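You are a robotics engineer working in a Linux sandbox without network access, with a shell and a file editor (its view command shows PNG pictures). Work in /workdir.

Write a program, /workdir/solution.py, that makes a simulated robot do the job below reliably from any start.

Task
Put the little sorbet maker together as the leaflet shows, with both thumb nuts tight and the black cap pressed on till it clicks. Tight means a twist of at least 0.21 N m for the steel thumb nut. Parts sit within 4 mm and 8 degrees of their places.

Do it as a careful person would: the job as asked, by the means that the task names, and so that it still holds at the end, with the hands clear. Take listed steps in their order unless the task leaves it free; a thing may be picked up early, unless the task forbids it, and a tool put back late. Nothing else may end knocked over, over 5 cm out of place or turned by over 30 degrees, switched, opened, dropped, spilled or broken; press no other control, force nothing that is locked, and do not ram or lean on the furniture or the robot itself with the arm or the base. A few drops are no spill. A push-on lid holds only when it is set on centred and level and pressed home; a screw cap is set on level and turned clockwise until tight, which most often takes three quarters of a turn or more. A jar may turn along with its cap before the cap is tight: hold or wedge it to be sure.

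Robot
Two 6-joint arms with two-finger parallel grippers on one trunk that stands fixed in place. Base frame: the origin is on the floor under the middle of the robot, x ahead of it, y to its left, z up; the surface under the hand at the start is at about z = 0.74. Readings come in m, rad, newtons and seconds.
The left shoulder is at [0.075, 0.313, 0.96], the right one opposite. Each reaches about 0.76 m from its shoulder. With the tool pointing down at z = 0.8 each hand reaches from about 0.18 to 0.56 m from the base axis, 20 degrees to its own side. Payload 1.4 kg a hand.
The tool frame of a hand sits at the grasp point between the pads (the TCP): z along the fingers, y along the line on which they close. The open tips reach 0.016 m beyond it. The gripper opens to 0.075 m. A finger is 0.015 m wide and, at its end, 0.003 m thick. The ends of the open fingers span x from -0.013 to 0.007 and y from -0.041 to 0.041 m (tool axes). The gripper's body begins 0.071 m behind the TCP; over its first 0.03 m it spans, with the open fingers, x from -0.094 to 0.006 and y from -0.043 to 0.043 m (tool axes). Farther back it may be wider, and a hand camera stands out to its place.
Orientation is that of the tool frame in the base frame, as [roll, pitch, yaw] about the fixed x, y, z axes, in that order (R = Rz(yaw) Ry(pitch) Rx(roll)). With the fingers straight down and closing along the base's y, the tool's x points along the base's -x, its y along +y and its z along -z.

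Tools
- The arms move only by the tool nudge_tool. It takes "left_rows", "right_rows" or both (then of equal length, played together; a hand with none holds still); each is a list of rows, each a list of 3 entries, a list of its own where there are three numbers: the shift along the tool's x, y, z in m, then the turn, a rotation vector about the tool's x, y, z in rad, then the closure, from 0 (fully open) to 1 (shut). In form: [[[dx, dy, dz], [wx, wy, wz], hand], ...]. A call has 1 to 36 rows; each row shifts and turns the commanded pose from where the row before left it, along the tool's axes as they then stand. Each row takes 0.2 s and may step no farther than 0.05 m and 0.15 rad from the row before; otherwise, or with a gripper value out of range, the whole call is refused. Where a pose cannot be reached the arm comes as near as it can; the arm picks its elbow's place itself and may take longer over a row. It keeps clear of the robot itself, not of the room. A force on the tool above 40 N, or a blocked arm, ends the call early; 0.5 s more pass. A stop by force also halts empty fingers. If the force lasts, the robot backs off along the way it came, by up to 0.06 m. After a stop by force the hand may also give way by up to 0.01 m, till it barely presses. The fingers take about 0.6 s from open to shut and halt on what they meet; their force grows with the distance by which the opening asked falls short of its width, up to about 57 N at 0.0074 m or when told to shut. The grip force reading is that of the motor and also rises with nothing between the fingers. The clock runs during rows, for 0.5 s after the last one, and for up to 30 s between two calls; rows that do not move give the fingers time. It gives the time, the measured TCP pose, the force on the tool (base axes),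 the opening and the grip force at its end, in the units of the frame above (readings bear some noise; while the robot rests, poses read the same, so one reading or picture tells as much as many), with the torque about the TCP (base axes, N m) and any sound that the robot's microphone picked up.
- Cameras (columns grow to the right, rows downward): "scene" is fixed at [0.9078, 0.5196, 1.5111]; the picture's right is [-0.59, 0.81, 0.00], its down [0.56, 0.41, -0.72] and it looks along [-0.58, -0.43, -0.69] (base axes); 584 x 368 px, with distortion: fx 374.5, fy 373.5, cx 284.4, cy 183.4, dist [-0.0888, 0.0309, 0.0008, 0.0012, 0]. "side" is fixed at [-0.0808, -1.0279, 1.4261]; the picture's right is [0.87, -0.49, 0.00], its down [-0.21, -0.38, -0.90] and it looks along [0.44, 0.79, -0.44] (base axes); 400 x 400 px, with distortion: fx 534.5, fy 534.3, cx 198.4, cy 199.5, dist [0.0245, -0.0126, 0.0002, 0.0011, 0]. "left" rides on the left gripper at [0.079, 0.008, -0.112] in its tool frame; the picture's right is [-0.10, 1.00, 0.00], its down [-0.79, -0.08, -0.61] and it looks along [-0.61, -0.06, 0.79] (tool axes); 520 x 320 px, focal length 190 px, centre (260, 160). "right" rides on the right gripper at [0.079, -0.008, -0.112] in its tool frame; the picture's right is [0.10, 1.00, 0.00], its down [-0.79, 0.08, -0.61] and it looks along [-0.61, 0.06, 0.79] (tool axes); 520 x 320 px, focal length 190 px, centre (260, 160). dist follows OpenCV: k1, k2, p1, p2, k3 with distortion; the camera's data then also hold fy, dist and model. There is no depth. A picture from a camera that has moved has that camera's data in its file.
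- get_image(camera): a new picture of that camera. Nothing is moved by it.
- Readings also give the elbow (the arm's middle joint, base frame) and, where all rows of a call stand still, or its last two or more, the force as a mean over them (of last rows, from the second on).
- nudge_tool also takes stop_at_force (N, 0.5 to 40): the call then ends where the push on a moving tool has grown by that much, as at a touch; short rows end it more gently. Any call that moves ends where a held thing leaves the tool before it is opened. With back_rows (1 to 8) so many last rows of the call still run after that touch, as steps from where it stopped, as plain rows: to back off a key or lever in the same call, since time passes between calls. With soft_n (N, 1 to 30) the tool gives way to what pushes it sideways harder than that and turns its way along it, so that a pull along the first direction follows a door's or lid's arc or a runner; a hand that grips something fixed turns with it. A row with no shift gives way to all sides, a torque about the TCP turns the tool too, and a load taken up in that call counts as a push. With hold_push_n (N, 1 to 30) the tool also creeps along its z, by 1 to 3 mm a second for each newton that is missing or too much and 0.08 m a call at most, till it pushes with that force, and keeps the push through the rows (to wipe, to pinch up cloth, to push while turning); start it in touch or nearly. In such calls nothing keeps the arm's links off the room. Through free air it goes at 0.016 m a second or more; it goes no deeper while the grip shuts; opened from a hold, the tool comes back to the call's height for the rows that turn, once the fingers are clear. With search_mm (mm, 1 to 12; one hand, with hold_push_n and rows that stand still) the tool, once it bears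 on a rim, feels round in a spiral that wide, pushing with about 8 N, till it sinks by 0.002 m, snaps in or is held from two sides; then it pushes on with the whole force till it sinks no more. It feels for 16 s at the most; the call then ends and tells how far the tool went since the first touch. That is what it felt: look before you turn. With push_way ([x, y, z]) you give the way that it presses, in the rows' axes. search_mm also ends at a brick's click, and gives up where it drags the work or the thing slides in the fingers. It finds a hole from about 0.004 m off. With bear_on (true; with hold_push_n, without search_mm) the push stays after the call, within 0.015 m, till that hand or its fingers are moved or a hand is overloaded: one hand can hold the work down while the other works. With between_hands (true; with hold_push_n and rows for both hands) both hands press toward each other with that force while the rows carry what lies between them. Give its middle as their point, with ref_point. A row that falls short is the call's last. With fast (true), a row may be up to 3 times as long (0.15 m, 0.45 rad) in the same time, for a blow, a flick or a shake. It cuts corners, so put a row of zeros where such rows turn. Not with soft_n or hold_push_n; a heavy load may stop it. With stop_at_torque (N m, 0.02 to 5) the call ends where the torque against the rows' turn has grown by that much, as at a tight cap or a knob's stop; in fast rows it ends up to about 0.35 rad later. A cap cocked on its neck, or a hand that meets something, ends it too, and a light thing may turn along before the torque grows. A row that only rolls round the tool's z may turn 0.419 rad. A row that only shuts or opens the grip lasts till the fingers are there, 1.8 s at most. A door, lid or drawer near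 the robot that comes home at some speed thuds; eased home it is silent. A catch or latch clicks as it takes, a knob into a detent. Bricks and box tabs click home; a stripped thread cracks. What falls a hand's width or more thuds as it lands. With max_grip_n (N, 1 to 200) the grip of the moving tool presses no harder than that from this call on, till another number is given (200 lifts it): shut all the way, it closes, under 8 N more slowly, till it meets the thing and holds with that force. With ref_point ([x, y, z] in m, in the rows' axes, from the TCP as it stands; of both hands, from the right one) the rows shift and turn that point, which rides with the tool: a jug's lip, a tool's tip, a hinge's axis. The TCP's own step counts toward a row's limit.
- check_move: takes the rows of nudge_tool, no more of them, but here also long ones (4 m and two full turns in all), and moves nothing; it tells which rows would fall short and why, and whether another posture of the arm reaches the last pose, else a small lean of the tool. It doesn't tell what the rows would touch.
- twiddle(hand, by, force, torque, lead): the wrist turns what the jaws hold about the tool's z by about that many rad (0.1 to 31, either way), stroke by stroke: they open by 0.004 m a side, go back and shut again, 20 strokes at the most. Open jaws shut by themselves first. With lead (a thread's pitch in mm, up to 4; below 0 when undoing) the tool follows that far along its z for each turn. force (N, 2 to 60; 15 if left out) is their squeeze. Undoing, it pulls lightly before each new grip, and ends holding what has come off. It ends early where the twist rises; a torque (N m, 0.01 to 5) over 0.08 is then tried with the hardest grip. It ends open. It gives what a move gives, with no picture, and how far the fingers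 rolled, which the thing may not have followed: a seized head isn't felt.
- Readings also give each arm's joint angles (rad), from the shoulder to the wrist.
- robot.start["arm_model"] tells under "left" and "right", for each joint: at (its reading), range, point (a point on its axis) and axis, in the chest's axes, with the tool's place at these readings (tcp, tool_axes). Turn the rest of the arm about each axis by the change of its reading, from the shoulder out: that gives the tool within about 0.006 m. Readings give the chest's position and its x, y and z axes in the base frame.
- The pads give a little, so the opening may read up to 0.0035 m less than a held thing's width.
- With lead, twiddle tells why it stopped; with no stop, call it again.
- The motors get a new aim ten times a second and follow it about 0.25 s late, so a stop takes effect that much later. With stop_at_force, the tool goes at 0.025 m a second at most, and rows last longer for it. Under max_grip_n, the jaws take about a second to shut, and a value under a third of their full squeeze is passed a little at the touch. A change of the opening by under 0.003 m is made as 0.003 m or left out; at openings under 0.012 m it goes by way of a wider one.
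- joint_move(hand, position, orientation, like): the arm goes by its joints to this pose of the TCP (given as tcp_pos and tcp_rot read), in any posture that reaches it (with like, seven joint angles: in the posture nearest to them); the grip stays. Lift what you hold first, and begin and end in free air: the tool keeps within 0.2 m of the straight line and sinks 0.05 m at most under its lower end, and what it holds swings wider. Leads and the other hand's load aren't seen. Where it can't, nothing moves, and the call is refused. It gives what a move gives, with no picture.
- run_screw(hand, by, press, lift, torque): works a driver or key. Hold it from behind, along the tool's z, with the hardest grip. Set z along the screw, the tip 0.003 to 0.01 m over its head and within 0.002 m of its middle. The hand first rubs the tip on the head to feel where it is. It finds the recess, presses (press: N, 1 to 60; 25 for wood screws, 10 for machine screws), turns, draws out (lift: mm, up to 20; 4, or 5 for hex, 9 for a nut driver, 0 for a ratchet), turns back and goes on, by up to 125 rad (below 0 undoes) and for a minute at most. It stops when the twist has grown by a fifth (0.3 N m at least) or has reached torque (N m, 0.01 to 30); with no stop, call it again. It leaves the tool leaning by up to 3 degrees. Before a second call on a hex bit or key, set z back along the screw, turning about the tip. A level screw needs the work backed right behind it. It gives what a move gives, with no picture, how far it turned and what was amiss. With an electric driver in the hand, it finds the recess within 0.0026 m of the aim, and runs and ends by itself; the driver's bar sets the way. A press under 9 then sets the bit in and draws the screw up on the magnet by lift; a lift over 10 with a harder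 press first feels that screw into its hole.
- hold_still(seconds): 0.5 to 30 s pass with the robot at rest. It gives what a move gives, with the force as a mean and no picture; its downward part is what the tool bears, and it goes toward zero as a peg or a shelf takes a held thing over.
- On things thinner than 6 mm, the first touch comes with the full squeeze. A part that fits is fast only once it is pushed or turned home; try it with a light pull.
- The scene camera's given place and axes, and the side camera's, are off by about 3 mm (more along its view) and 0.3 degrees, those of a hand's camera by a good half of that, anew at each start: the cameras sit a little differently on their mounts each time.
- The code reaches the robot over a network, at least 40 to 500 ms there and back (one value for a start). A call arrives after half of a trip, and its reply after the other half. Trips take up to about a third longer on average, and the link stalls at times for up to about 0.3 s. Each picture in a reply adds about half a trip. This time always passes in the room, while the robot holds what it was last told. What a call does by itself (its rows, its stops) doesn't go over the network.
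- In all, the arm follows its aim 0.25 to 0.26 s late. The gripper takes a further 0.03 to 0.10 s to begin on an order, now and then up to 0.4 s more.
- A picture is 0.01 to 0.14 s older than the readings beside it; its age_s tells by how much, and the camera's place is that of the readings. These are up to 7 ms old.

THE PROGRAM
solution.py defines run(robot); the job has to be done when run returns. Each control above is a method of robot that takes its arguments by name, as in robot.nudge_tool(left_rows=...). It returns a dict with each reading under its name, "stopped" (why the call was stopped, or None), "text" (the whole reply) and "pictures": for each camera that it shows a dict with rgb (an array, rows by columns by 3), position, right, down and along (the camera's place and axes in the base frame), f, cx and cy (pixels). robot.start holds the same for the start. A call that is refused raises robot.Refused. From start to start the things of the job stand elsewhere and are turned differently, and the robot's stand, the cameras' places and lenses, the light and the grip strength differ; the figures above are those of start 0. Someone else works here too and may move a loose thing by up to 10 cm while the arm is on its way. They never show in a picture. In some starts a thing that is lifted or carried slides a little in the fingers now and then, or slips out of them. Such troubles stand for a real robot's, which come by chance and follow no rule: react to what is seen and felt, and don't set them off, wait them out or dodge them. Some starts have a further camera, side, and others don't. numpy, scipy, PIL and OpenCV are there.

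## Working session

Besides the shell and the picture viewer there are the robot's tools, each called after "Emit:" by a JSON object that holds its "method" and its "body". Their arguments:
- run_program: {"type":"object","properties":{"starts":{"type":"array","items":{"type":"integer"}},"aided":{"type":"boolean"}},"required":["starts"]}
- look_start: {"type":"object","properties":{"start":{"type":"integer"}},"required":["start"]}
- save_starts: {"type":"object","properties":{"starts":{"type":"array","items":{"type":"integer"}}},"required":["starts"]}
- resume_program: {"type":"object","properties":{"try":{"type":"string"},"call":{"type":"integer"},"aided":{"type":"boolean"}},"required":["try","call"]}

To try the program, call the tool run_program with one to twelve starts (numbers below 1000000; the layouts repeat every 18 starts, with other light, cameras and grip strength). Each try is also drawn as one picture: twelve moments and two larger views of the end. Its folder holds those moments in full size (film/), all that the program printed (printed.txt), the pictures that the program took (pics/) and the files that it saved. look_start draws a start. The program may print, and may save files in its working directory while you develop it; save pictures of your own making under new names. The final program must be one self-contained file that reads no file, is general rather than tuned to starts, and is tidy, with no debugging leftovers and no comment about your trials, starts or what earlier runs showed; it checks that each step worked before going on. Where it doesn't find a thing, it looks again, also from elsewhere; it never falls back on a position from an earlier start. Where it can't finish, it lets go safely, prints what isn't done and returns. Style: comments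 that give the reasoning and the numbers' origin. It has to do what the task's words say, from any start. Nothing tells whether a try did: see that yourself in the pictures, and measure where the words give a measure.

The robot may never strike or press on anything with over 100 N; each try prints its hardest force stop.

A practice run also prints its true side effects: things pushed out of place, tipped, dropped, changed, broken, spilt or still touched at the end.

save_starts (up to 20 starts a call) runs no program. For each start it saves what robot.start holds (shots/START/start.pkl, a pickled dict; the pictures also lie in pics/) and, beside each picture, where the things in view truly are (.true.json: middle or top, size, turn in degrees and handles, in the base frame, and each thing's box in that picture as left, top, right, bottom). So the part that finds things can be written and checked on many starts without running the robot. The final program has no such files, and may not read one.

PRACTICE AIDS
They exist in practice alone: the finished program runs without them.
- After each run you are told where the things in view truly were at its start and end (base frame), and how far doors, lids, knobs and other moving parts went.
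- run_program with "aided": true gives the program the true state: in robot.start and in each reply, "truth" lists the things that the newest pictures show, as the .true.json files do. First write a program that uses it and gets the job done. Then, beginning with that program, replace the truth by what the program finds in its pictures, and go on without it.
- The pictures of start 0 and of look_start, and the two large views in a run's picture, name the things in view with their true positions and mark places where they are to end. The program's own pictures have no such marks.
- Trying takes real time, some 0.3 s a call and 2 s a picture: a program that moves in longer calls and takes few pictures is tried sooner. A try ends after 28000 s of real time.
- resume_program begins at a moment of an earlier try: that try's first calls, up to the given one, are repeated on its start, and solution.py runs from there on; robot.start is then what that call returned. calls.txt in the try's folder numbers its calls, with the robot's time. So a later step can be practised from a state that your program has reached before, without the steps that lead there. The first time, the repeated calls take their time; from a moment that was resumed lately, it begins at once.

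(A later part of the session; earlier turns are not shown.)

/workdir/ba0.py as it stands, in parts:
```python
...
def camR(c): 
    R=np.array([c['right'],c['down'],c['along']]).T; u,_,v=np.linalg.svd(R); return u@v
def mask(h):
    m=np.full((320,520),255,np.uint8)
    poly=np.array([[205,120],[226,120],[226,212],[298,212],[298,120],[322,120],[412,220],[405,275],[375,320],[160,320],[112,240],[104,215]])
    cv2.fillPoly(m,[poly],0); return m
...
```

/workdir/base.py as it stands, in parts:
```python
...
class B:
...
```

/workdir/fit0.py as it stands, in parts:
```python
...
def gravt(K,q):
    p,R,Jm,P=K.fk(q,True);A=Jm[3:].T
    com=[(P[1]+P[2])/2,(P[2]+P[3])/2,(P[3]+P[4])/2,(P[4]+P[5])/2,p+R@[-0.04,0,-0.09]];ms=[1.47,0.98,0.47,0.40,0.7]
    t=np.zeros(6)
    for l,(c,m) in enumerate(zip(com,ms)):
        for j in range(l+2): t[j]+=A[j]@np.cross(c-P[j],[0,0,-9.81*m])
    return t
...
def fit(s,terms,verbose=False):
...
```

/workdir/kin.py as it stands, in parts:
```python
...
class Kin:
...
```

```bash
cd /workdir
python3 - <<'E'
from fit0 import *
for s in(0,1,9,16):
    P,C,X,S,P0,C0=pickle.load(open(f'tmp/ba{s}.pkl','rb'))
    for z0,tol in((0,0.08),(0.74,0.02)):
        g=(np.abs(X[:,2]-z0)<tol)&(np.abs(X[:,:2]).max(1)<(1.5 if z0==0 else 0.8));A=np.c_[X[g,:2]-[0.4,0],np.ones(g.sum())];w=np.ones(g.sum())
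        for k in range(20):
            c=np.linalg.lstsq(A*w[:,None],X[g,2]*w,rcond=None)[0];r=X[g,2]-A@c;w=1/(1+(r/(tol/10))**2)
        print(s,z0,g.sum(),c,np.median(abs(r)))
for terms in ['off mount back gain grav base']:
  for s in(0,1,9,16):
    r=fit(s,terms.split())[2]; print(r[:52].std(0)*1000)
E
```

```text
0 0 18 [-0.0055  0.0018  0.0102] 0.008066470399181284
0 0.74 154 [0.0178 0.0074 0.7438] 0.006202658487841239
1 0 62 [ 0.0028 -0.0062 -0.0047] 0.005920706287213258
1 0.74 205 [-0.0258 -0.0002  0.7488] 0.005876379624673467
9 0 44 [0.0077 0.004  0.0059] 0.00974095832360011
9 0.74 178 [-0.0024 -0.0007  0.7473] 0.006048942452435424
16 0 2 [ 0.0083 -0.02   -0.0281] 1.734723475976807e-18
16 0.74 164 [-0.0154 -0.0057  0.7508] 0.005432347528490866
[0.2617 0.2377 0.2041 0.5294 0.4988 0.6518]
[0.2592 0.2728 0.2686 0.5158 0.466  0.6848]
[0.2303 0.3078 0.1928 0.5732 0.5553 0.9144]
[0.308  0.3323 0.2589 0.5338 0.4763 0.9611]
```

```bash
cd /workdir; python3 - <<'E'
from fit0 import *
import matplotlib
E
python3 - <<'E'
from fit0 import *
for s in(0,1,9,16):
    st,log=pickle.load(open(f'runs/005_start{s}/log.pkl','rb'))
    for h in('left','right'):
        K=Kin(st,h);L=[l for l in log if l['h']==h]
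        qc=np.array([l['cmd'][0] for l in L]);q=np.array([np.array(l['r'][h+'_joint angles'])[J] for l in L]);tau=np.array([gravt(K,a) for a in q])
        e=(qc-q)[1:];d=np.sign(np.diff(qc,axis=0));big=np.abs(np.diff(qc,axis=0))>0.05;tau=tau[1:]
        o=[]
        for j in range(6):
            g=big[:,j];A=np.c_[d[:,j],np.ones(25),tau[:,j]-tau[:,j].mean(),d[:,j]*(np.abs(tau[:,j])-np.abs(tau[:,j]).mean())][g]
            c=np.linalg.solve(A.T@A+np.diag([0,0,.1,.1]),A.T@e[g,j]);o.append('%5.1f %5.1f %4.1f %4.1f (%.1f)'%(*(c*1000),np.std(e[g,j]-A@c)*1000))
        print(s,h[0],' | '.join(o))
print(tau.mean(0))
E
```

```text
0 l   5.9   0.9  0.0  0.0 (1.9) |  12.9  -4.0 -1.1  1.1 (4.8) |   7.2   1.9  3.8  3.7 (9.5) |   6.3  -3.9 -9.1 -3.2 (5.3) |   6.0   1.1 -5.7  8.7 (2.4) |   7.8   0.2 -0.3  0.4 (2.1)
0 r   5.0   0.1  0.0  0.0 (2.6) |  10.5   0.3 -0.9  0.1 (5.7) |  10.2  -4.0 -12.5 13.3 (9.8) |   9.8   1.7  6.3  8.1 (3.4) |   8.1  -0.8 -6.4  7.2 (3.3) |   7.5   0.2 -0.9 -1.1 (2.5)
1 l   6.4   1.1  0.0  0.0 (3.1) |  11.6  -3.1 -2.1  0.3 (6.4) |   6.2   4.2 -27.6  9.3 (10.7) |   6.2  -4.1 -3.4  0.3 (6.7) |   6.2   1.0 -5.1  4.9 (2.9) |   5.4   0.5 -0.0 -0.4 (3.0)
1 r   5.0  -0.0  0.0  0.0 (2.5) |  10.3  -1.0  0.5  0.6 (3.3) |  12.8  -2.8 -7.6  4.0 (4.3) |   8.3   0.8  6.2  5.5 (4.5) |   6.9  -1.2 -7.0  4.8 (2.8) |   6.4  -0.9 -2.6 -0.3 (3.6)
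9 l   4.1   0.2  0.0  0.0 (3.3) |  13.3  -4.6 -0.7  0.7 (5.9) |   9.8   3.7 -4.6  8.4 (10.0) |   7.3  -0.7  6.3  3.8 (4.6) |   6.2   0.5 -6.1 12.4 (2.6) |   4.9   0.4 -1.4  0.2 (3.7)
9 r   4.5  -0.6  0.0  0.0 (2.5) |   7.9   2.8  1.9  0.1 (4.7) |  10.2  -7.9  9.2  0.3 (7.7) |   9.8   3.0 -2.6  6.6 (5.6) |   7.3  -0.1 -5.9  6.1 (2.4) |   5.9  -1.0  0.7 -1.1 (3.0)
16 l   6.6   0.5  0.0  0.0 (3.7) |  12.0  -3.7 -1.1  0.9 (6.8) |   8.4   3.7 -6.3 13.2 (8.9) |   5.1  -2.4 -11.2 -6.0 (5.7) |   7.0   1.1 -5.5 11.5 (3.6) |   7.3  -0.3  0.9 -0.2 (4.2)
16 r   5.0  -0.4  0.0  0.0 (2.5) |  11.6   1.6 -0.6  1.4 (4.1) |  14.0  -5.8 -7.6  5.2 (6.4) |   7.9   2.7  2.7 10.3 (5.0) |   7.8  -0.5 -5.9  3.1 (2.7) |   6.4  -0.4 -0.6 -0.2 (3.6)
[ 0.      6.6615  5.72    0.7785  0.0668 -0.0018]Traceback (most recent call last):
  File "<stdin>", line 2, in <module>
ModuleNotFoundError: No module named 'matplotlib'
```

```bash
cd /workdir; mkdir -p src; cat > src/a_math.py <<'E'
import itertools

import cv2
import numpy as np
from scipy.spatial.transform import Rotation

# ----------------------------------------------------------------------------
# Geometry helpers. A pose is a 4x4 matrix; most helpers also take stacks.
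# ----------------------------------------------------------------------------
EX, EY, EZ = np.eye(3)
DEG = np.pi / 180
MM = 0.001


def unit(v):
    return v / np.maximum(np.linalg.norm(v, axis=-1, keepdims=True), 1e-12)


def norm(v):
    return np.linalg.norm(v, axis=-1)


def wrap(angle, period=2 * np.pi):
    return (angle + period / 2) % period - period / 2


def shift(*xyz):
    """Pose that shifts by a vector, or by x, y, z."""
    v = np.asarray(xyz[0] if len(xyz) == 1 else xyz, float)
    T = np.broadcast_to(np.eye(4), v.shape[:-1] + (4, 4)).copy()
    T[..., :3, 3] = v
    return T


def spin(axis, angle):
    """Pose that turns about the coordinate axis 0, 1 or 2."""
    angle = np.asarray(angle, float)
    T = np.broadcast_to(np.eye(4), angle.shape + (4, 4)).copy()
    i, j = (axis + 1) % 3, (axis + 2) % 3
    T[..., i, i] = T[..., j, j] = np.cos(angle)
    T[..., j, i] = np.sin(angle)
    T[..., i, j] = -np.sin(angle)
    return T


def make_pose(position, R):
    T = shift(position)
    T[..., :3, :3] = R
    return T


def inv(T):
    R = np.swapaxes(T[..., :3, :3], -1, -2)
    return make_pose(-(R @ T[..., :3, 3:])[..., 0], R)


def apply(T, points):
    return points @ np.swapaxes(T[..., :3, :3], -1, -2) + (T[..., None, :3, 3] if T.ndim > 2 else T[:3, 3])


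def moved(T, step):
    """T shifted by step[:3] and turned about its own origin by step[3:] (base axes)."""
    return make_pose(T[:3, 3] + step[:3], Rotation.from_rotvec(step[3:]).as_matrix() @ T[:3, :3])


def difference(A, B):
    """The step for which moved(B, step) is A."""
    return np.r_[A[:3, 3] - B[:3, 3], Rotation.from_matrix(A[:3, :3] @ B[:3, :3].T).as_rotvec()]


def heading(T):
    """Turn about the vertical of a pose that stands about upright."""
    return np.arctan2(T[1, 0] - T[0, 1], T[0, 0] + T[1, 1])


def tilt(T):
    return np.arccos(np.clip(T[2, 2], -1, 1))


def upright(position, yaw=0.0):
    return shift(position) @ spin(2, yaw)


def line(A, B, step=0.01, turn=0.05):
    """Poses on the straight way from A (left out) to B."""
    d = difference(B, A)
    n = max(1, int(np.ceil(max(norm(d[:3]) / step, norm(d[3:]) / turn))))
    return np.array([moved(A, d * i / n) for i in range(1, n + 1)])


class Trouble(Exception):
    """A step did not work; the text says what was seen or felt."""

E
cat > src/b_kin.py <<'E'

# ----------------------------------------------------------------------------
# Kinematics. Lengths and ranges are those of robot.start["arm_model"]. Both
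# arms use the same joint signs here: swing, shoulder, elbow, wrist pitch, wrist
# yaw and roll, all zero with the upper arm upright and the tool pointing ahead.
# ----------------------------------------------------------------------------
SHOULDER = {"left": np.array([0.06, 0.3, 0.96]), "right": np.array([0.06, -0.3, 0.96])}
LINKS = np.array([[0, 0, 0], [0.02, 0, 0], [0, 0, 0.264], [0.245, 0, 0.06], [0.074, 0, 0], [0, 0, 0]])
JOINT_AXES = [2, 1, 1, 1, 2, 0]
FLANGE_TO_TCP = shift(0.1663, 0, -0.044) @ spin(1, np.pi / 2)
# The elbow's lower end is where the arm is almost straight, not its stop.
Q_MIN = np.array([-2.0, -1.53, -1.15, -1.535, -1.535, -2.059])
Q_MAX = np.array([2.0, 2.05, 1.48, 1.535, 1.535, 2.059])
# Rough masses of the links after the shoulder (kg), only to shape the sag.
LINK_MASS = np.array([1.47, 0.98, 0.47, 0.40, 0.70])


def joint_frames(side, q):
    """The frames after each joint and, last, the TCP's: shape (..., 7, 4, 4)."""
    T, frames = shift(SHOULDER[side]), []
    for j in range(6):
        T = T @ shift(LINKS[j]) @ spin(JOINT_AXES[j], q[..., j])
        frames.append(T)
    return np.stack(frames + [T @ FLANGE_TO_TCP], -3)


def forward(side, q):
    return joint_frames(side, q)[..., 6, :, :]


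def jacobian(frames, point):
    """Shift of a point on the hand and turn of the hand for each joint (6x6)."""
    axes = frames[range(6), :3, JOINT_AXES]
    return np.vstack([np.cross(axes, point - frames[:6, :3, 3]).T, axes.T])


def inverse(side, T):
    """Joint angles with the elbow up; NaN where the pose is too far away."""
    F = T @ inv(FLANGE_TO_TCP)
    wrist = F[..., :3, 3] - SHOULDER[side]
    swing = np.arctan2(wrist[..., 1], wrist[..., 0])
    R = spin(2, -swing) @ F
    pitch = wrap(np.arctan2(-R[..., 2, 0], R[..., 0, 0]) - 1.2) + 1.2
    yaw = np.arcsin(np.clip(R[..., 1, 0], -1, 1))
    roll = np.arctan2(-R[..., 1, 2], R[..., 1, 1])
    x = np.hypot(wrist[..., 0], wrist[..., 1]) - LINKS[1, 0] - LINKS[4, 0] * np.cos(pitch)
    z = wrist[..., 2] + LINKS[4, 0] * np.sin(pitch)
    upper, fore = LINKS[2, 2], norm(LINKS[3])
    with np.errstate(invalid="ignore"):
        bend = np.arccos((x * x + z * z - upper ** 2 - fore ** 2) / (2 * upper * fore))
    shoulder = np.arctan2(x, z) - np.arctan2(fore * np.sin(bend), upper + fore * np.cos(bend))
    elbow = bend - np.arctan2(LINKS[3, 0], LINKS[3, 2])
    return np.stack([swing, shoulder, elbow, pitch - shoulder - elbow, yaw, roll], -1)


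def joint_room(q):
    """Distance to the nearest joint limit (rad); below zero out of reach."""
    return np.nan_to_num(np.minimum(q - Q_MIN, Q_MAX - q), nan=-1).min(-1)


def gravity_torque(frames, load=0.0):
    """Torque of the links' weight, and of a load (kg) at the TCP, on each joint."""
    origins = frames[:, :3, 3]
    centres = np.vstack([(origins[1:5] + origins[2:6]) / 2, apply(frames[6], np.array([-0.04, 0, -0.09])), origins[6]])
    weights = -9.81 * np.outer(np.r_[LINK_MASS, load], EZ)
    first = [0, 0, 1, 2, 3, 4]
    return np.array([frames[j, :3, JOINT_AXES[j]] @ np.cross(centres[k:] - origins[j], weights[k:]).sum(0)
                     for j, k in enumerate(first)])

E
cat > dev.py <<'E'
import glob
for _f in sorted(glob.glob('/workdir/src/*.py')): exec(compile(open(_f).read(),_f,'exec'))
import pickle,sys,time,json
np.set_printoptions(precision=4, suppress=True, linewidth=170)
E
python3 - <<'E'
from dev import *
E_=[]
for s in(0,1,9,16):
    st,log=pickle.load(open(f'runs/005_start{s}/log.pkl','rb'))
    for h in('left','right'):
        o=[];m=[]
        for l in log:
            if l['h']!=h: continue
            r=l['r'];T=make_pose(r[h+'_tcp_pos'],Rotation.from_euler('xyz',r[h+'_tcp_rot']).as_matrix())
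            q=inverse(h,T);qr=np.array(r[h+'_joint angles'])[[0,1,3,4,5,6]]-[0,0,np.pi/2,0,np.pi/2,0]
            qr*=[-1,1,1,1,1,-1] if h=='left' else [1,1,1,1,-1,1]
            assert np.abs(forward(h,q)-T).max()<1e-9
            o.append(q-qr)
        print(s,h,np.mean(o,0)*1000,np.std(o,0)*1000)
E
```

```text
0 left [-0.1439 -0.0633  0.2293 -0.2387 -0.2249  0.1907] [0.6492 1.0585 1.5725 1.2471 0.8445 0.9949]
0 right [-0.2697 -0.142   0.4113 -0.0535  0.2745 -0.0944] [0.7121 1.0779 1.3148 1.2013 1.0166 0.7775]
1 left [ 0.0206 -0.0254 -0.1973  0.0597 -0.1962  0.3983] [0.6658 1.0211 1.8913 1.2691 0.9687 0.9189]
1 right [-0.1948 -0.0414  0.2391 -0.1425  0.1381 -0.0764] [0.7632 0.9844 1.0846 1.2599 0.8816 0.9084]
9 left [ 0.1965 -0.1609  0.3386 -0.1285 -0.1967 -0.239 ] [0.978  0.8262 1.5268 1.2943 1.3499 0.9239]
9 right [ 0.0324  0.1359  0.0156  0.1777 -0.369   0.1232] [0.6445 0.9982 1.1381 0.9841 1.0722 0.9424]
16 left [ 0.0189 -0.325   0.4823 -0.2548 -0.1774 -0.1242] [0.6716 0.9824 1.5343 1.2563 0.9479 1.0073]
16 right [ 0.0931  0.0949 -0.0798  0.0779  0.0331  0.0841] [0.8013 0.9491 1.4282 1.0188 0.9159 0.9487]
```

```bash
cd /workdir; cat > build.sh <<'E'
#!/bin/bash
# build.sh main.py : solution.py = src/*.py + main
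cat src/*.py $1 > solution.py; python3 -m py_compile solution.py
E
chmod +x build.sh; cat > t1.py <<'E'
import pickle
def run(robot):
    h='left'; r=robot.start
    def rd(r): return make_pose(r[h+'_tcp_pos'],Rotation.from_euler('xyz',r[h+'_tcp_rot']).as_matrix())
    T=shift(0.5,0.15,1.0)@spin(2,-0.4)@spin(1,-0.7)@spin(1,np.pi)
    robot.joint_move(hand=h,position=T[:3,3].tolist(),orientation=Rotation.from_matrix(T[:3,:3]).as_euler('xyz').tolist())
    q=inverse(h,T); print(q); log=[]
    for j in range(6):
        for d in [0.03,0.003]+[-0.004]*10+[0.004]*10:
            q=q.copy();q[j]+=d;B=forward(h,q);D=inv(T)@B;T=B
            r=robot.nudge_tool(left_rows=[[D[:3,3].tolist(),Rotation.from_matrix(D[:3,:3]).as_rotvec().tolist(),0]])
            pic=robot.get_image(camera=h)['pictures'][h]
            log.append((j,q,rd(r),pic,r['left_joint angles'],r['left_ft_force']))
    pickle.dump(log,open('log.pkl','wb'))
E
./build.sh t1.py
```

```text
(no output)
```

Emit:
{"method": "run_program", "body": {"starts": [1], "aided": true}}

```text
start 1: the program ran to its end; ended at 215 s after 265 calls; force stops 0; side effects: none; picture: runs/006_start1/film.png
truly, at the start (base frame, m): little sorbet pail middle [0.484, -0.027, 0.838], turned -6.0 degrees; little cream can middle [0.568, -0.229, 0.807], turned -98.0 degrees; little dasher middle [0.448, -0.298, 0.838], turned -99.0 degrees; can lid middle [0.436, -0.186, 0.753], turned -89.0 degrees; iron bridge middle [0.565, 0.277, 0.766], turned -90.0 degrees; little crank middle [0.374, 0.142, 0.769], turned -40.0 degrees; steel thumb nut middle [0.353, 0.234, 0.749], turned 141.0 degrees; steel thumb nut middle [0.473, 0.279, 0.757], turned -106.0 degrees; shaft cap middle [0.476, 0.205, 0.758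], turned -140.0 degrees; brass column middle [0.418, 0.495, 0.79], turned -90.0 degrees
truly, at the end (base frame, m): little sorbet pail middle [0.484, -0.027, 0.838], turned -6.0 degrees; little cream can middle [0.568, -0.229, 0.807], turned -98.0 degrees; little dasher middle [0.448, -0.298, 0.838], turned -99.0 degrees; can lid middle [0.436, -0.186, 0.753], turned -89.0 degrees; iron bridge middle [0.565, 0.277, 0.766], turned -90.0 degrees; little crank middle [0.374, 0.142, 0.769], turned -40.0 degrees; steel thumb nut middle [0.353, 0.234, 0.749], turned 141.0 degrees; steel thumb nut middle [0.473, 0.279, 0.757], turned -106.0 degrees; shaft cap middle [0.476, 0.205, 0.758], turned -140.0 degrees; sorbet maker leaflet middle [0.729, 0.217, 0.873], turned -90.0 degrees; brass column middle [0.418, 0.495, 0.79], turned -90.0 degrees; feeder roof middle [0.538, 0.533, 0.757], turned -90.0 degrees; roof knob middle [0.418, 0.54, 0.763], turned -90.0 degrees; feeder flower middle [0.418, 0.58, 0.763], turned -90.0 degrees
[-0.31515806  0.27545069 -0.02803955  0.62516012 -0.05461828  0.06495533]
```

```bash
cd /workdir; python3 - <<'E'
from dev import *
import ba0
log=pickle.load(open('runs/006_start1/log.pkl','rb'))
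h='left'
def camT(c): return make_pose(c['position'],ba0.camR(c))
M=[inv(l[2])@camT(l[3]) for l in log]; d=np.array([difference(m,M[0]) for m in M]); M0=moved(M[0],d.mean(0)); print(M0, d.std(0)*1000)
mk=ba0.mask(h); mk[:150]=0   # far features only
for j in range(6):
    L=[l for l in log if l[0]==j]
    qc=np.array([l[1] for l in L]); q=np.array([inverse(h,l[2]) for l in L]); q2=np.array([inverse(h,camT(l[3])@inv(M0)) for l in L])
    g0=cv2.cvtColor(L[0][3]['rgb'],cv2.COLOR_RGB2GRAY); m=mk.copy(); m[:250]=0
    p0=cv2.goodFeaturesToTrack(g0,150,0.02,5,mask=m); tr=[]
    ax=joint_frames(h,q[0])[j][:3,JOINT_AXES[j]]
    C=camT(L[0][3])[:3,:3]
    ray=lambda p: unit(np.c_[(p[:,0]+0.5-[260,160])/189.9,np.ones(len(p))])@C.T
    for l in L:
        p1,s_,_=cv2.calcOpticalFlowPyrLK(g0,cv2.cvtColor(l[3]['rgb'],cv2.COLOR_RGB2GRAY),p0,None,winSize=(15,15))
        a,b=ray(p0),ray(p1); t=np.cross(ax,b); tr.append(np.median(((a-b)*t).sum(1)/(t*t).sum(1)))
    f=lambda v:' '.join('%5.1f'%x for x in v*1000)
    print('j',j+1);print('cmd ',f(qc[:,j]-qc[0,j]));print('tcp ',f(q[:,j]-qc[0,j]));print('cam ',f(q2[:,j]-qc[0,j]));print('true',f(np.array(tr)+q2[0,j]-qc[0,j]))
    print(' noise others',np.diff(q,axis=0).std(0)*707,np.diff(q2,axis=0).std(0)*707)
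E
```

```text
[[-0.0963 -0.7859 -0.6108  0.0798]
 [ 0.9954 -0.0761 -0.0589  0.0071]
 [-0.0002 -0.6136  0.7896 -0.1119]
 [ 0.      0.      0.      1.    ]] [0.1696 0.276  0.1594 0.7524 0.6463 0.6256]
j 1
cmd    0.0   3.0  -1.0  -5.0  -9.0 -13.0 -17.0 -21.0 -25.0 -29.0 -33.0 -37.0 -33.0 -29.0 -25.0 -21.0 -17.0 -13.0  -9.0  -5.0  -1.0   3.0
tcp   -6.8  -4.1  -4.4  -5.7  -9.2 -10.6 -13.1 -18.8 -20.9 -26.2 -30.5 -33.7 -32.9 -30.7 -27.7 -27.2 -24.0 -18.3 -16.5  -8.9  -5.4  -3.6
cam   -7.5  -3.9  -4.4  -7.9  -8.8 -10.3 -13.2 -18.3 -20.2 -26.7 -30.2 -33.4 -32.3 -30.5 -28.2 -27.3 -24.4 -18.4 -15.9  -9.5  -5.8  -3.5
true  -7.5  -5.5  -5.6  -5.7  -6.8  -7.1  -9.7 -15.2 -17.4 -22.6 -28.4 -31.1 -31.4 -31.1 -31.8 -29.5 -29.5 -23.1 -20.6 -14.0  -9.6  -9.9
 noise others [2.4722 0.6465 1.5308 1.5388 1.0458 0.6372] [2.4461 0.555  1.3739 1.1034 0.3817 0.5894]
j 2
cmd    0.0   3.0  -1.0  -5.0  -9.0 -13.0 -17.0 -21.0 -25.0 -29.0 -33.0 -37.0 -33.0 -29.0 -25.0 -21.0 -17.0 -13.0  -9.0  -5.0  -1.0   3.0
tcp  -15.4 -13.9 -12.1 -12.1 -11.9 -13.0 -12.5 -12.7 -13.5 -17.2 -19.6 -23.5 -23.4 -23.5 -23.3 -22.3 -22.3 -21.0 -20.6 -21.7 -11.4  -7.1
cam  -16.2 -12.7 -11.6 -11.7 -12.0 -12.1 -12.4 -12.6 -13.2 -18.4 -19.8 -24.4 -24.4 -24.3 -24.2 -23.9 -23.6 -21.7 -21.4 -21.2 -10.7  -6.4
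true -16.2 -14.1 -13.1 -12.9 -12.8 -12.0 -12.7 -13.0 -12.6 -18.2 -18.2 -23.9 -24.3 -23.8 -24.5 -23.4 -23.9 -22.1 -22.1 -23.0  -9.8  -5.4
 noise others [0.5608 2.0007 0.9892 1.1914 0.8702 0.6234] [0.6316 2.1269 0.2901 0.5858 0.3986 0.2595]
j 3
cmd    0.0   3.0  -1.0  -5.0  -9.0 -13.0 -17.0 -21.0 -25.0 -29.0 -33.0 -37.0 -33.0 -29.0 -25.0 -21.0 -17.0 -13.0  -9.0  -5.0  -1.0   3.0
tcp   -3.0   3.2   2.8   0.7  -1.1 -11.8 -13.1 -23.3 -24.5 -22.0 -25.4 -33.8 -31.0 -32.7 -31.8 -21.8 -16.1 -15.5 -10.3  -4.5  -3.5  -2.2
cam   -3.3   4.0   4.0   1.7   1.2 -12.7 -12.7 -23.9 -24.4 -24.9 -26.6 -31.2 -32.0 -33.6 -33.5 -22.3 -16.0 -14.8 -11.7  -6.1  -4.1  -3.4
true  -3.3   3.3   3.2   3.7   3.1  -4.6  -5.3 -11.1 -11.1 -16.3 -18.1 -23.8 -24.1 -26.3 -25.7 -16.8 -11.1  -9.5  -5.4  -1.2   1.2   1.9
 noise others [0.8507 0.756  3.6684 1.5845 0.878  0.4535] [0.3948 0.7728 3.8386 1.4305 0.2447 0.1445]
j 4
cmd    0.0   3.0  -1.0  -5.0  -9.0 -13.0 -17.0 -21.0 -25.0 -29.0 -33.0 -37.0 -33.0 -29.0 -25.0 -21.0 -17.0 -13.0  -9.0  -5.0  -1.0   3.0
tcp   -9.7  -8.6  -6.6  -6.8  -7.3  -7.0  -7.3 -19.4 -20.5 -21.2 -27.6 -28.1 -27.9 -28.0 -28.9 -27.9 -26.4 -22.9 -10.6 -10.1 -11.2  -9.7
cam  -11.0  -6.2  -6.6  -5.7  -5.6  -6.5  -6.3 -20.2 -20.3 -20.4 -29.6 -29.8 -29.7 -29.3 -29.1 -28.4 -24.6 -24.1 -11.1 -10.8 -10.9  -7.7
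true -11.0  -7.2  -7.0  -5.9  -5.7  -5.6  -6.0 -16.3 -16.1 -16.0 -23.0 -23.2 -23.4 -23.2 -23.0 -20.7 -17.3 -17.1  -4.4  -4.3  -3.3  -0.1
 noise others [0.741  0.5633 1.0649 2.9573 0.8319 0.5369] [0.5117 0.2558 0.5649 3.4385 0.3097 0.1272]
j 5
cmd    0.0   3.0  -1.0  -5.0  -9.0 -13.0 -17.0 -21.0 -25.0 -29.0 -33.0 -37.0 -33.0 -29.0 -25.0 -21.0 -17.0 -13.0  -9.0  -5.0  -1.0   3.0
tcp  -13.6   0.6  -3.1  -1.1  -0.4  -4.5  -8.1 -18.1 -16.2 -27.3 -27.2 -28.6 -28.4 -27.4 -26.2 -24.1 -23.6 -21.3 -12.2 -10.5 -10.5  -2.0
cam  -13.1  -0.0  -2.2  -2.2  -2.1  -4.9  -9.3 -16.3 -16.4 -27.7 -27.7 -27.8 -27.8 -27.9 -24.9 -24.1 -24.4 -22.0 -11.8 -11.9 -12.1  -2.3
true -13.1   0.0  -0.3  -0.3  -0.1  -2.5  -5.8 -13.1 -13.2 -23.2 -23.1 -23.1 -22.9 -23.0 -16.7 -16.2 -16.0 -14.0  -5.2  -5.0  -5.4   5.3
 noise others [1.3054 0.7839 1.3473 1.5692 3.9223 1.0564] [1.1366 0.5396 0.6374 1.2168 3.7408 0.7399]
j 6
cmd    0.0   3.0  -1.0  -5.0  -9.0 -13.0 -17.0 -21.0 -25.0 -29.0 -33.0 -37.0 -33.0 -29.0 -25.0 -21.0 -17.0 -13.0  -9.0  -5.0  -1.0   3.0
tcp   -7.6  -0.0  -0.4  -2.6  -4.0  -5.5  -5.5 -16.0 -20.7 -21.5 -24.6 -29.6 -30.1 -29.4 -28.7 -23.7 -24.0 -18.3 -18.6 -18.5  -7.8  -7.8
cam   -8.4  -0.3  -0.4  -3.5  -3.5  -5.8  -5.8 -17.4 -20.6 -21.4 -27.2 -29.3 -30.1 -29.5 -29.8 -23.7 -23.6 -17.7 -17.6 -17.6  -8.0  -7.9
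true  -8.4  -0.8  -0.9  -3.1  -3.2  -5.4  -5.5 -16.6 -19.8 -20.4 -26.4 -28.2 -28.9 -29.0 -28.9 -23.0 -23.3 -17.2 -17.3 -17.2  -8.4  -8.4
 noise others [1.1916 0.3284 0.499  0.9053 1.0725 3.1157] [0.6378 0.1772 0.3571 0.7963 0.4459 3.2032]
```

```bash
cd /workdir
cat > t1.py <<'E'
import pickle
def run(robot):
    h='left'; r=robot.start; rng=np.random.default_rng(0)
    def rd(r): return make_pose(r[h+'_tcp_pos'],Rotation.from_euler('xyz',r[h+'_tcp_rot']).as_matrix())
    T=shift(0.5,0.15,1.0)@spin(2,-0.4)@spin(1,-0.7)@spin(1,np.pi)
    robot.joint_move(hand=h,position=T[:3,3].tolist(),orientation=Rotation.from_matrix(T[:3,:3]).as_euler('xyz').tolist())
    q0=inverse(h,T); log={}
    s=np.array([1,1,1,-1,1,1.])
    pats={'1x30':[-30,-30,0],'3x30':[-30,-30,-20,-10,0],'6x30':[-30,-30,-25,-20,-15,-10,-5,0],'2x40':[-40,-40,-20,0],'ease':[-40,-40,-20,-8,-3,0],
          'dith1':[-30,24,-19,15,-12,9,-6,3,0],'dith2':[-25,-25,18,18,-13,-13,9,9,-5,-5,0],'dith3':[-30,27,-24,22,-20,18,-16,14,-12,10,-8,6,-4,2,0],'over':[-30,-30,-10,10,0]}
    for name,pat in pats.items():
        o=[]
        for k in range(14):
            q=q0+rng.normal(0,0.003,6); rows=[]
            for a in pat:
                B=forward(h,q+s*a*0.001);D=inv(T)@B;T=B
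                rows.append([D[:3,3].tolist(),Rotation.from_matrix(D[:3,:3]).as_rotvec().tolist(),0])
            r=robot.nudge_tool(left_rows=rows)
            o.append(np.r_[(q-inverse(h,rd(r)))*s,rd(r)[:3,3]-T[:3,3]]*1000)
        o=np.array(o)[1:]
        print(name,np.round(o.mean(0),1),np.round(o.std(0),1))
E
./build.sh t1.py
```

```text
(no output)
```

Emit:
{"method": "run_program", "body": {"starts": [1,2], "aided": true}}

```text
start 1: the program crashed; ended at 137 s after 72 calls; force stops 0; side effects: none; picture: runs/007_start1/film.png
truly, at the start (base frame, m): little sorbet pail middle [0.484, -0.027, 0.838], turned -6.0 degrees; little cream can middle [0.568, -0.229, 0.807], turned -98.0 degrees; little dasher middle [0.448, -0.298, 0.838], turned -99.0 degrees; can lid middle [0.436, -0.186, 0.753], turned -89.0 degrees; iron bridge middle [0.565, 0.277, 0.766], turned -90.0 degrees; little crank middle [0.374, 0.142, 0.769], turned -40.0 degrees; steel thumb nut middle [0.353, 0.234, 0.749], turned 141.0 degrees; steel thumb nut middle [0.473, 0.279, 0.757], turned -106.0 degrees; shaft cap middle [0.476, 0.205, 0.758], turned -140.0 degrees; brass column middle [0.418, 0.495, 0.79], turned -90.0 degrees
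truly, at the end (base frame, m): little sorbet pail middle [0.484, -0.027, 0.838], turned -6.0 degrees; little cream can middle [0.568, -0.229, 0.807], turned -98.0 degrees; little dasher middle [0.448, -0.298, 0.838], turned -99.0 degrees; can lid middle [0.436, -0.186, 0.753], turned -89.0 degrees; iron bridge middle [0.565, 0.277, 0.766], turned -90.0 degrees; little crank middle [0.374, 0.142, 0.769], turned -40.0 degrees; steel thumb nut middle [0.353, 0.234, 0.749], turned 141.0 degrees; steel thumb nut middle [0.473, 0.279, 0.757], turned -106.0 degrees; shaft cap middle [0.476, 0.205, 0.758], turned -140.0 degrees; sorbet maker leaflet middle [0.729, 0.217, 0.873], turned -90.0 degrees; brass column middle [0.418, 0.495, 0.79], turned -90.0 degrees
1x30 [ 6.6 10.9  8.7  2.9  7.4  3.5 -0.8 -4.4  7.8] [3.2 3.4 5.7 5.9 3.5 1.8 0.9 1.2 1. ]
3x30 [ 4.1 10.1  7.4  5.6  8.1  2.5 -1.2 -3.2  6.6] [2.8 3.5 6.3 5.  3.  2.5 0.9 0.9 1.1]
6x30 [ 4.   8.6  8.8  8.5  9.7  2.5 -1.5 -3.3  6.2] [2.  3.5 5.3 5.6 3.4 1.6 0.6 0.5 1.2]
2x40 [ 3.4  9.9 13.   7.8 10.2  1.3 -0.5 -3.3  8.4] [1.7 3.9 7.5 6.7 2.4 2.2 1.2 0.6 1.6]
ease [ 7.4  8.4  9.4  7.6  6.7  6.2 -1.6 -4.6  6.4] [1.9 3.6 5.7 4.1 2.4 2.5 0.8 0.6 1.1]
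Traceback (most recent call last):
  File "solution.py", line 180, in run
    r=robot.nudge_tool(left_rows=rows)
Refused: row 2 steps farther than a row can; nothing moved

start 2: the program crashed; ended at 127 s after 72 calls; force stops 0; side effects: none; picture: runs/007_start2/film.png
truly, at the start (base frame, m): little sorbet pail middle [0.486, 0.09, 0.838], turned 164.0 degrees; little cream can middle [0.502, -0.145, 0.807], turned 38.0 degrees; little dasher middle [0.466, -0.273, 0.838], turned -10.0 degrees; can lid middle [0.36, -0.144, 0.753], turned -115.0 degrees; iron bridge middle [0.569, 0.331, 0.766], turned -94.0 degrees; little crank middle [0.349, 0.365, 0.769], turned -44.0 degrees; steel thumb nut middle [0.456, 0.276, 0.757], turned 142.0 degrees; steel thumb nut middle [0.51, 0.265, 0.757], turned -159.0 degrees; shaft cap middle [0.517, 0.366, 0.758], turned -71.0 degrees; brass column middle [0.418, 0.545, 0.79], turned -90.0 degrees; roof knob middle [0.418, 0.59, 0.763], turned -90.0 degrees; feeder flower middle [0.418, 0.63, 0.763], turned -90.0 degrees; feeder flower middle [0.418, 0.675, 0.763], turned -90.0 degrees; jalousie leaflet middle [0.731, -0.157, 0.873], turned 90.0 degrees; feeder flower middle [0.418, 0.72, 0.763], turned -90.0 degrees; feeder flower middle [0.418, 0.765, 0.763], turned -90.0 degrees
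truly, at the end (base frame, m): little sorbet pail middle [0.486, 0.09, 0.838], turned 164.0 degrees; little cream can middle [0.502, -0.145, 0.807], turned 38.0 degrees; little dasher middle [0.466, -0.273, 0.838], turned -10.0 degrees; can lid middle [0.36, -0.144, 0.753], turned -115.0 degrees; iron bridge middle [0.569, 0.331, 0.766], turned -94.0 degrees; little crank middle [0.349, 0.365, 0.769], turned -44.0 degrees; steel thumb nut middle [0.456, 0.276, 0.757], turned 142.0 degrees; steel thumb nut middle [0.51, 0.265, 0.757], turned -159.0 degrees; shaft cap middle [0.517, 0.366, 0.758], turned -71.0 degrees; sorbet maker leaflet middle [0.729, 0.267, 0.873], turned -90.0 degrees; jalousie leaflet middle [0.731, -0.157, 0.873], turned 90.0 degrees
1x30 [ 5.8 10.5  8.3  3.6  6.7  6.  -0.8 -4.   7.4] [2.6 2.7 6.9 5.3 2.3 1.8 0.7 1.1 1.5]
3x30 [ 3.5  8.9  8.7  5.6  6.9  4.3 -0.7 -2.9  6.6] [1.  2.3 5.  3.7 2.5 2.3 0.6 0.5 1.4]
6x30 [ 3.3  8.6 11.5 10.9  9.   3.7 -1.3 -2.9  6.9] [1.3 1.  2.9 4.  2.5 1.7 0.7 0.5 0.8]
2x40 [ 3.4 15.1 12.5 10.6  8.7  3.9 -1.4 -2.9 10.1] [1.7 4.5 7.  4.7 2.2 2.6 0.8 0.6 0.7]
ease [ 5.5  9.9  9.5  9.4  8.3  5.9 -1.8 -3.8  6.9] [1.8 2.5 2.9 2.6 3.1 1.8 0.4 0.5 0.9]
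Traceback (most recent call last):
  File "solution.py", line 180, in run
    r=robot.nudge_tool(left_rows=rows)
Refused: row 2 steps farther than a row can; nothing moved
```

```bash
cd /workdir; python3 - <<'E'
s=open('t1.py').read()
i=s.index("    pats=");j=s.index("    for name")
s=s[:i]+"""    pats={'dith1':[-20,18,-16,14,-12,9,-6,3,0],'dith2':[-20,-20,15,15,-12,-12,9,9,-5,-5,0],'dith3':[-19,18,-17,16,-15,14,-13,12,-11,10,-9,8,-7,6,-5,4,-2,0],'over':[-30,-30,-10,10,0],
    'slow':[-30,-30]+list(range(-28,1,2)),'hold':[-30,-30,-15,0,0,0,0,0]}
"""+s[j:]
s=s.replace("        print(name,","        if name=='hold': print(np.round(o,1))\n        print(name,").replace("def run","np.set_printoptions(suppress=True,linewidth=150)\ndef run")
open('t1.py','w').write(s)
E
./build.sh t1.py
```

```text
(no output)
```

Emit:
{"method": "run_program", "body": {"starts": [1], "aided": true}}

```text
start 1: the program ran to its end; ended at 266 s after 85 calls; force stops 0; side effects: none; picture: runs/008_start1/film.png
truly, at the start (base frame, m): little sorbet pail middle [0.484, -0.027, 0.838], turned -6.0 degrees; little cream can middle [0.568, -0.229, 0.807], turned -98.0 degrees; little dasher middle [0.448, -0.298, 0.838], turned -99.0 degrees; can lid middle [0.436, -0.186, 0.753], turned -89.0 degrees; iron bridge middle [0.565, 0.277, 0.766], turned -90.0 degrees; little crank middle [0.374, 0.142, 0.769], turned -40.0 degrees; steel thumb nut middle [0.353, 0.234, 0.749], turned 141.0 degrees; steel thumb nut middle [0.473, 0.279, 0.757], turned -106.0 degrees; shaft cap middle [0.476, 0.205, 0.758], turned -140.0 degrees; brass column middle [0.418, 0.495, 0.79], turned -90.0 degrees
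truly, at the end (base frame, m): little sorbet pail middle [0.484, -0.027, 0.838], turned -6.0 degrees; little cream can middle [0.568, -0.229, 0.807], turned -98.0 degrees; little dasher middle [0.448, -0.298, 0.838], turned -99.0 degrees; can lid middle [0.436, -0.186, 0.753], turned -89.0 degrees; iron bridge middle [0.565, 0.277, 0.766], turned -90.0 degrees; little crank middle [0.374, 0.142, 0.769], turned -40.0 degrees; steel thumb nut middle [0.353, 0.234, 0.749], turned 141.0 degrees; steel thumb nut middle [0.473, 0.279, 0.757], turned -106.0 degrees; shaft cap middle [0.476, 0.205, 0.758], turned -140.0 degrees; sorbet maker leaflet middle [0.729, 0.217, 0.873], turned -90.0 degrees; brass column middle [0.418, 0.495, 0.79], turned -90.0 degrees
dith1 [ 0.4 -0.9  2.   4.9  0.3  0.9 -0.6 -0.1 -0.2] [2.  2.7 5.2 5.  2.1 1.7 0.8 0.9 1.4]
dith2 [-1.2  3.1  4.1  8.7  1.3 -0.2 -0.9  0.7  1.9] [2.  3.  4.9 4.4 2.3 2.6 0.9 0.8 1.8]
dith3 [-1.8  0.3  2.3  5.3  2.5 -1.  -0.5  0.6  0.4] [1.5 3.  3.8 3.2 2.4 1.4 0.5 0.6 1. ]
over [ 0.7 10.2  2.3 -0.3  4.1 -0.7 -0.2 -0.9  5.4] [1.7 3.6 6.2 4.7 1.9 1.9 0.9 0.6 1.2]
slow [-0.5  4.   2.2 -4.  13.2  2.1  0.4 -2.3  3.1] [1.9 4.3 4.8 6.  1.8 2.2 1.2 0.7 2. ]
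[[ -1.3  -2.9  -1.5 -13.6  18.4  -2.5   1.7  -3.   -0.1]
 [ -5.7  -1.    6.9  -8.9  18.7  -6.8   3.1  -1.2   3.3]
 [  0.6  -0.8 -14.5 -23.1  17.6  -1.3   0.7  -3.5  -2.9]
 [ -2.8 -11.2  -4.1 -15.   14.3   0.8   2.2  -1.9  -4.6]
 [ -3.1  -9.8   3.9 -13.3  17.2  -2.7   3.4  -2.5  -1.2]
 [ -4.6  -6.    5.9  -7.6  15.3  -1.5   2.8  -1.3   0.5]
 [ -6.2  -6.5   2.1  -8.6  18.7  -2.6   2.3  -0.9  -1. ]
 [ -3.5  -3.1   0.5 -11.2  17.4  -3.5   2.1  -1.8   0.3]
 [ -0.7  -4.    6.8  -6.8  13.9   1.2   2.2  -2.9   1.7]
 [ -5.1  -4.4   6.  -11.1  21.   -4.1   3.3  -2.    1.7]
 [ -0.9  -1.8   4.8 -13.2  12.3   0.9   3.1  -2.8   2.6]
 [ -2.8  -3.8   0.2 -12.6  10.8   0.4   2.5  -1.3  -0. ]
 [ -3.3   1.8   4.1  -5.9  18.5  -2.5   1.5  -2.    3.2]]
hold [ -3.   -4.1   1.6 -11.6  16.5  -1.9   2.4  -2.1   0.3] [2.  3.5 5.7 4.3 2.8 2.2 0.8 0.8 2.2]
```

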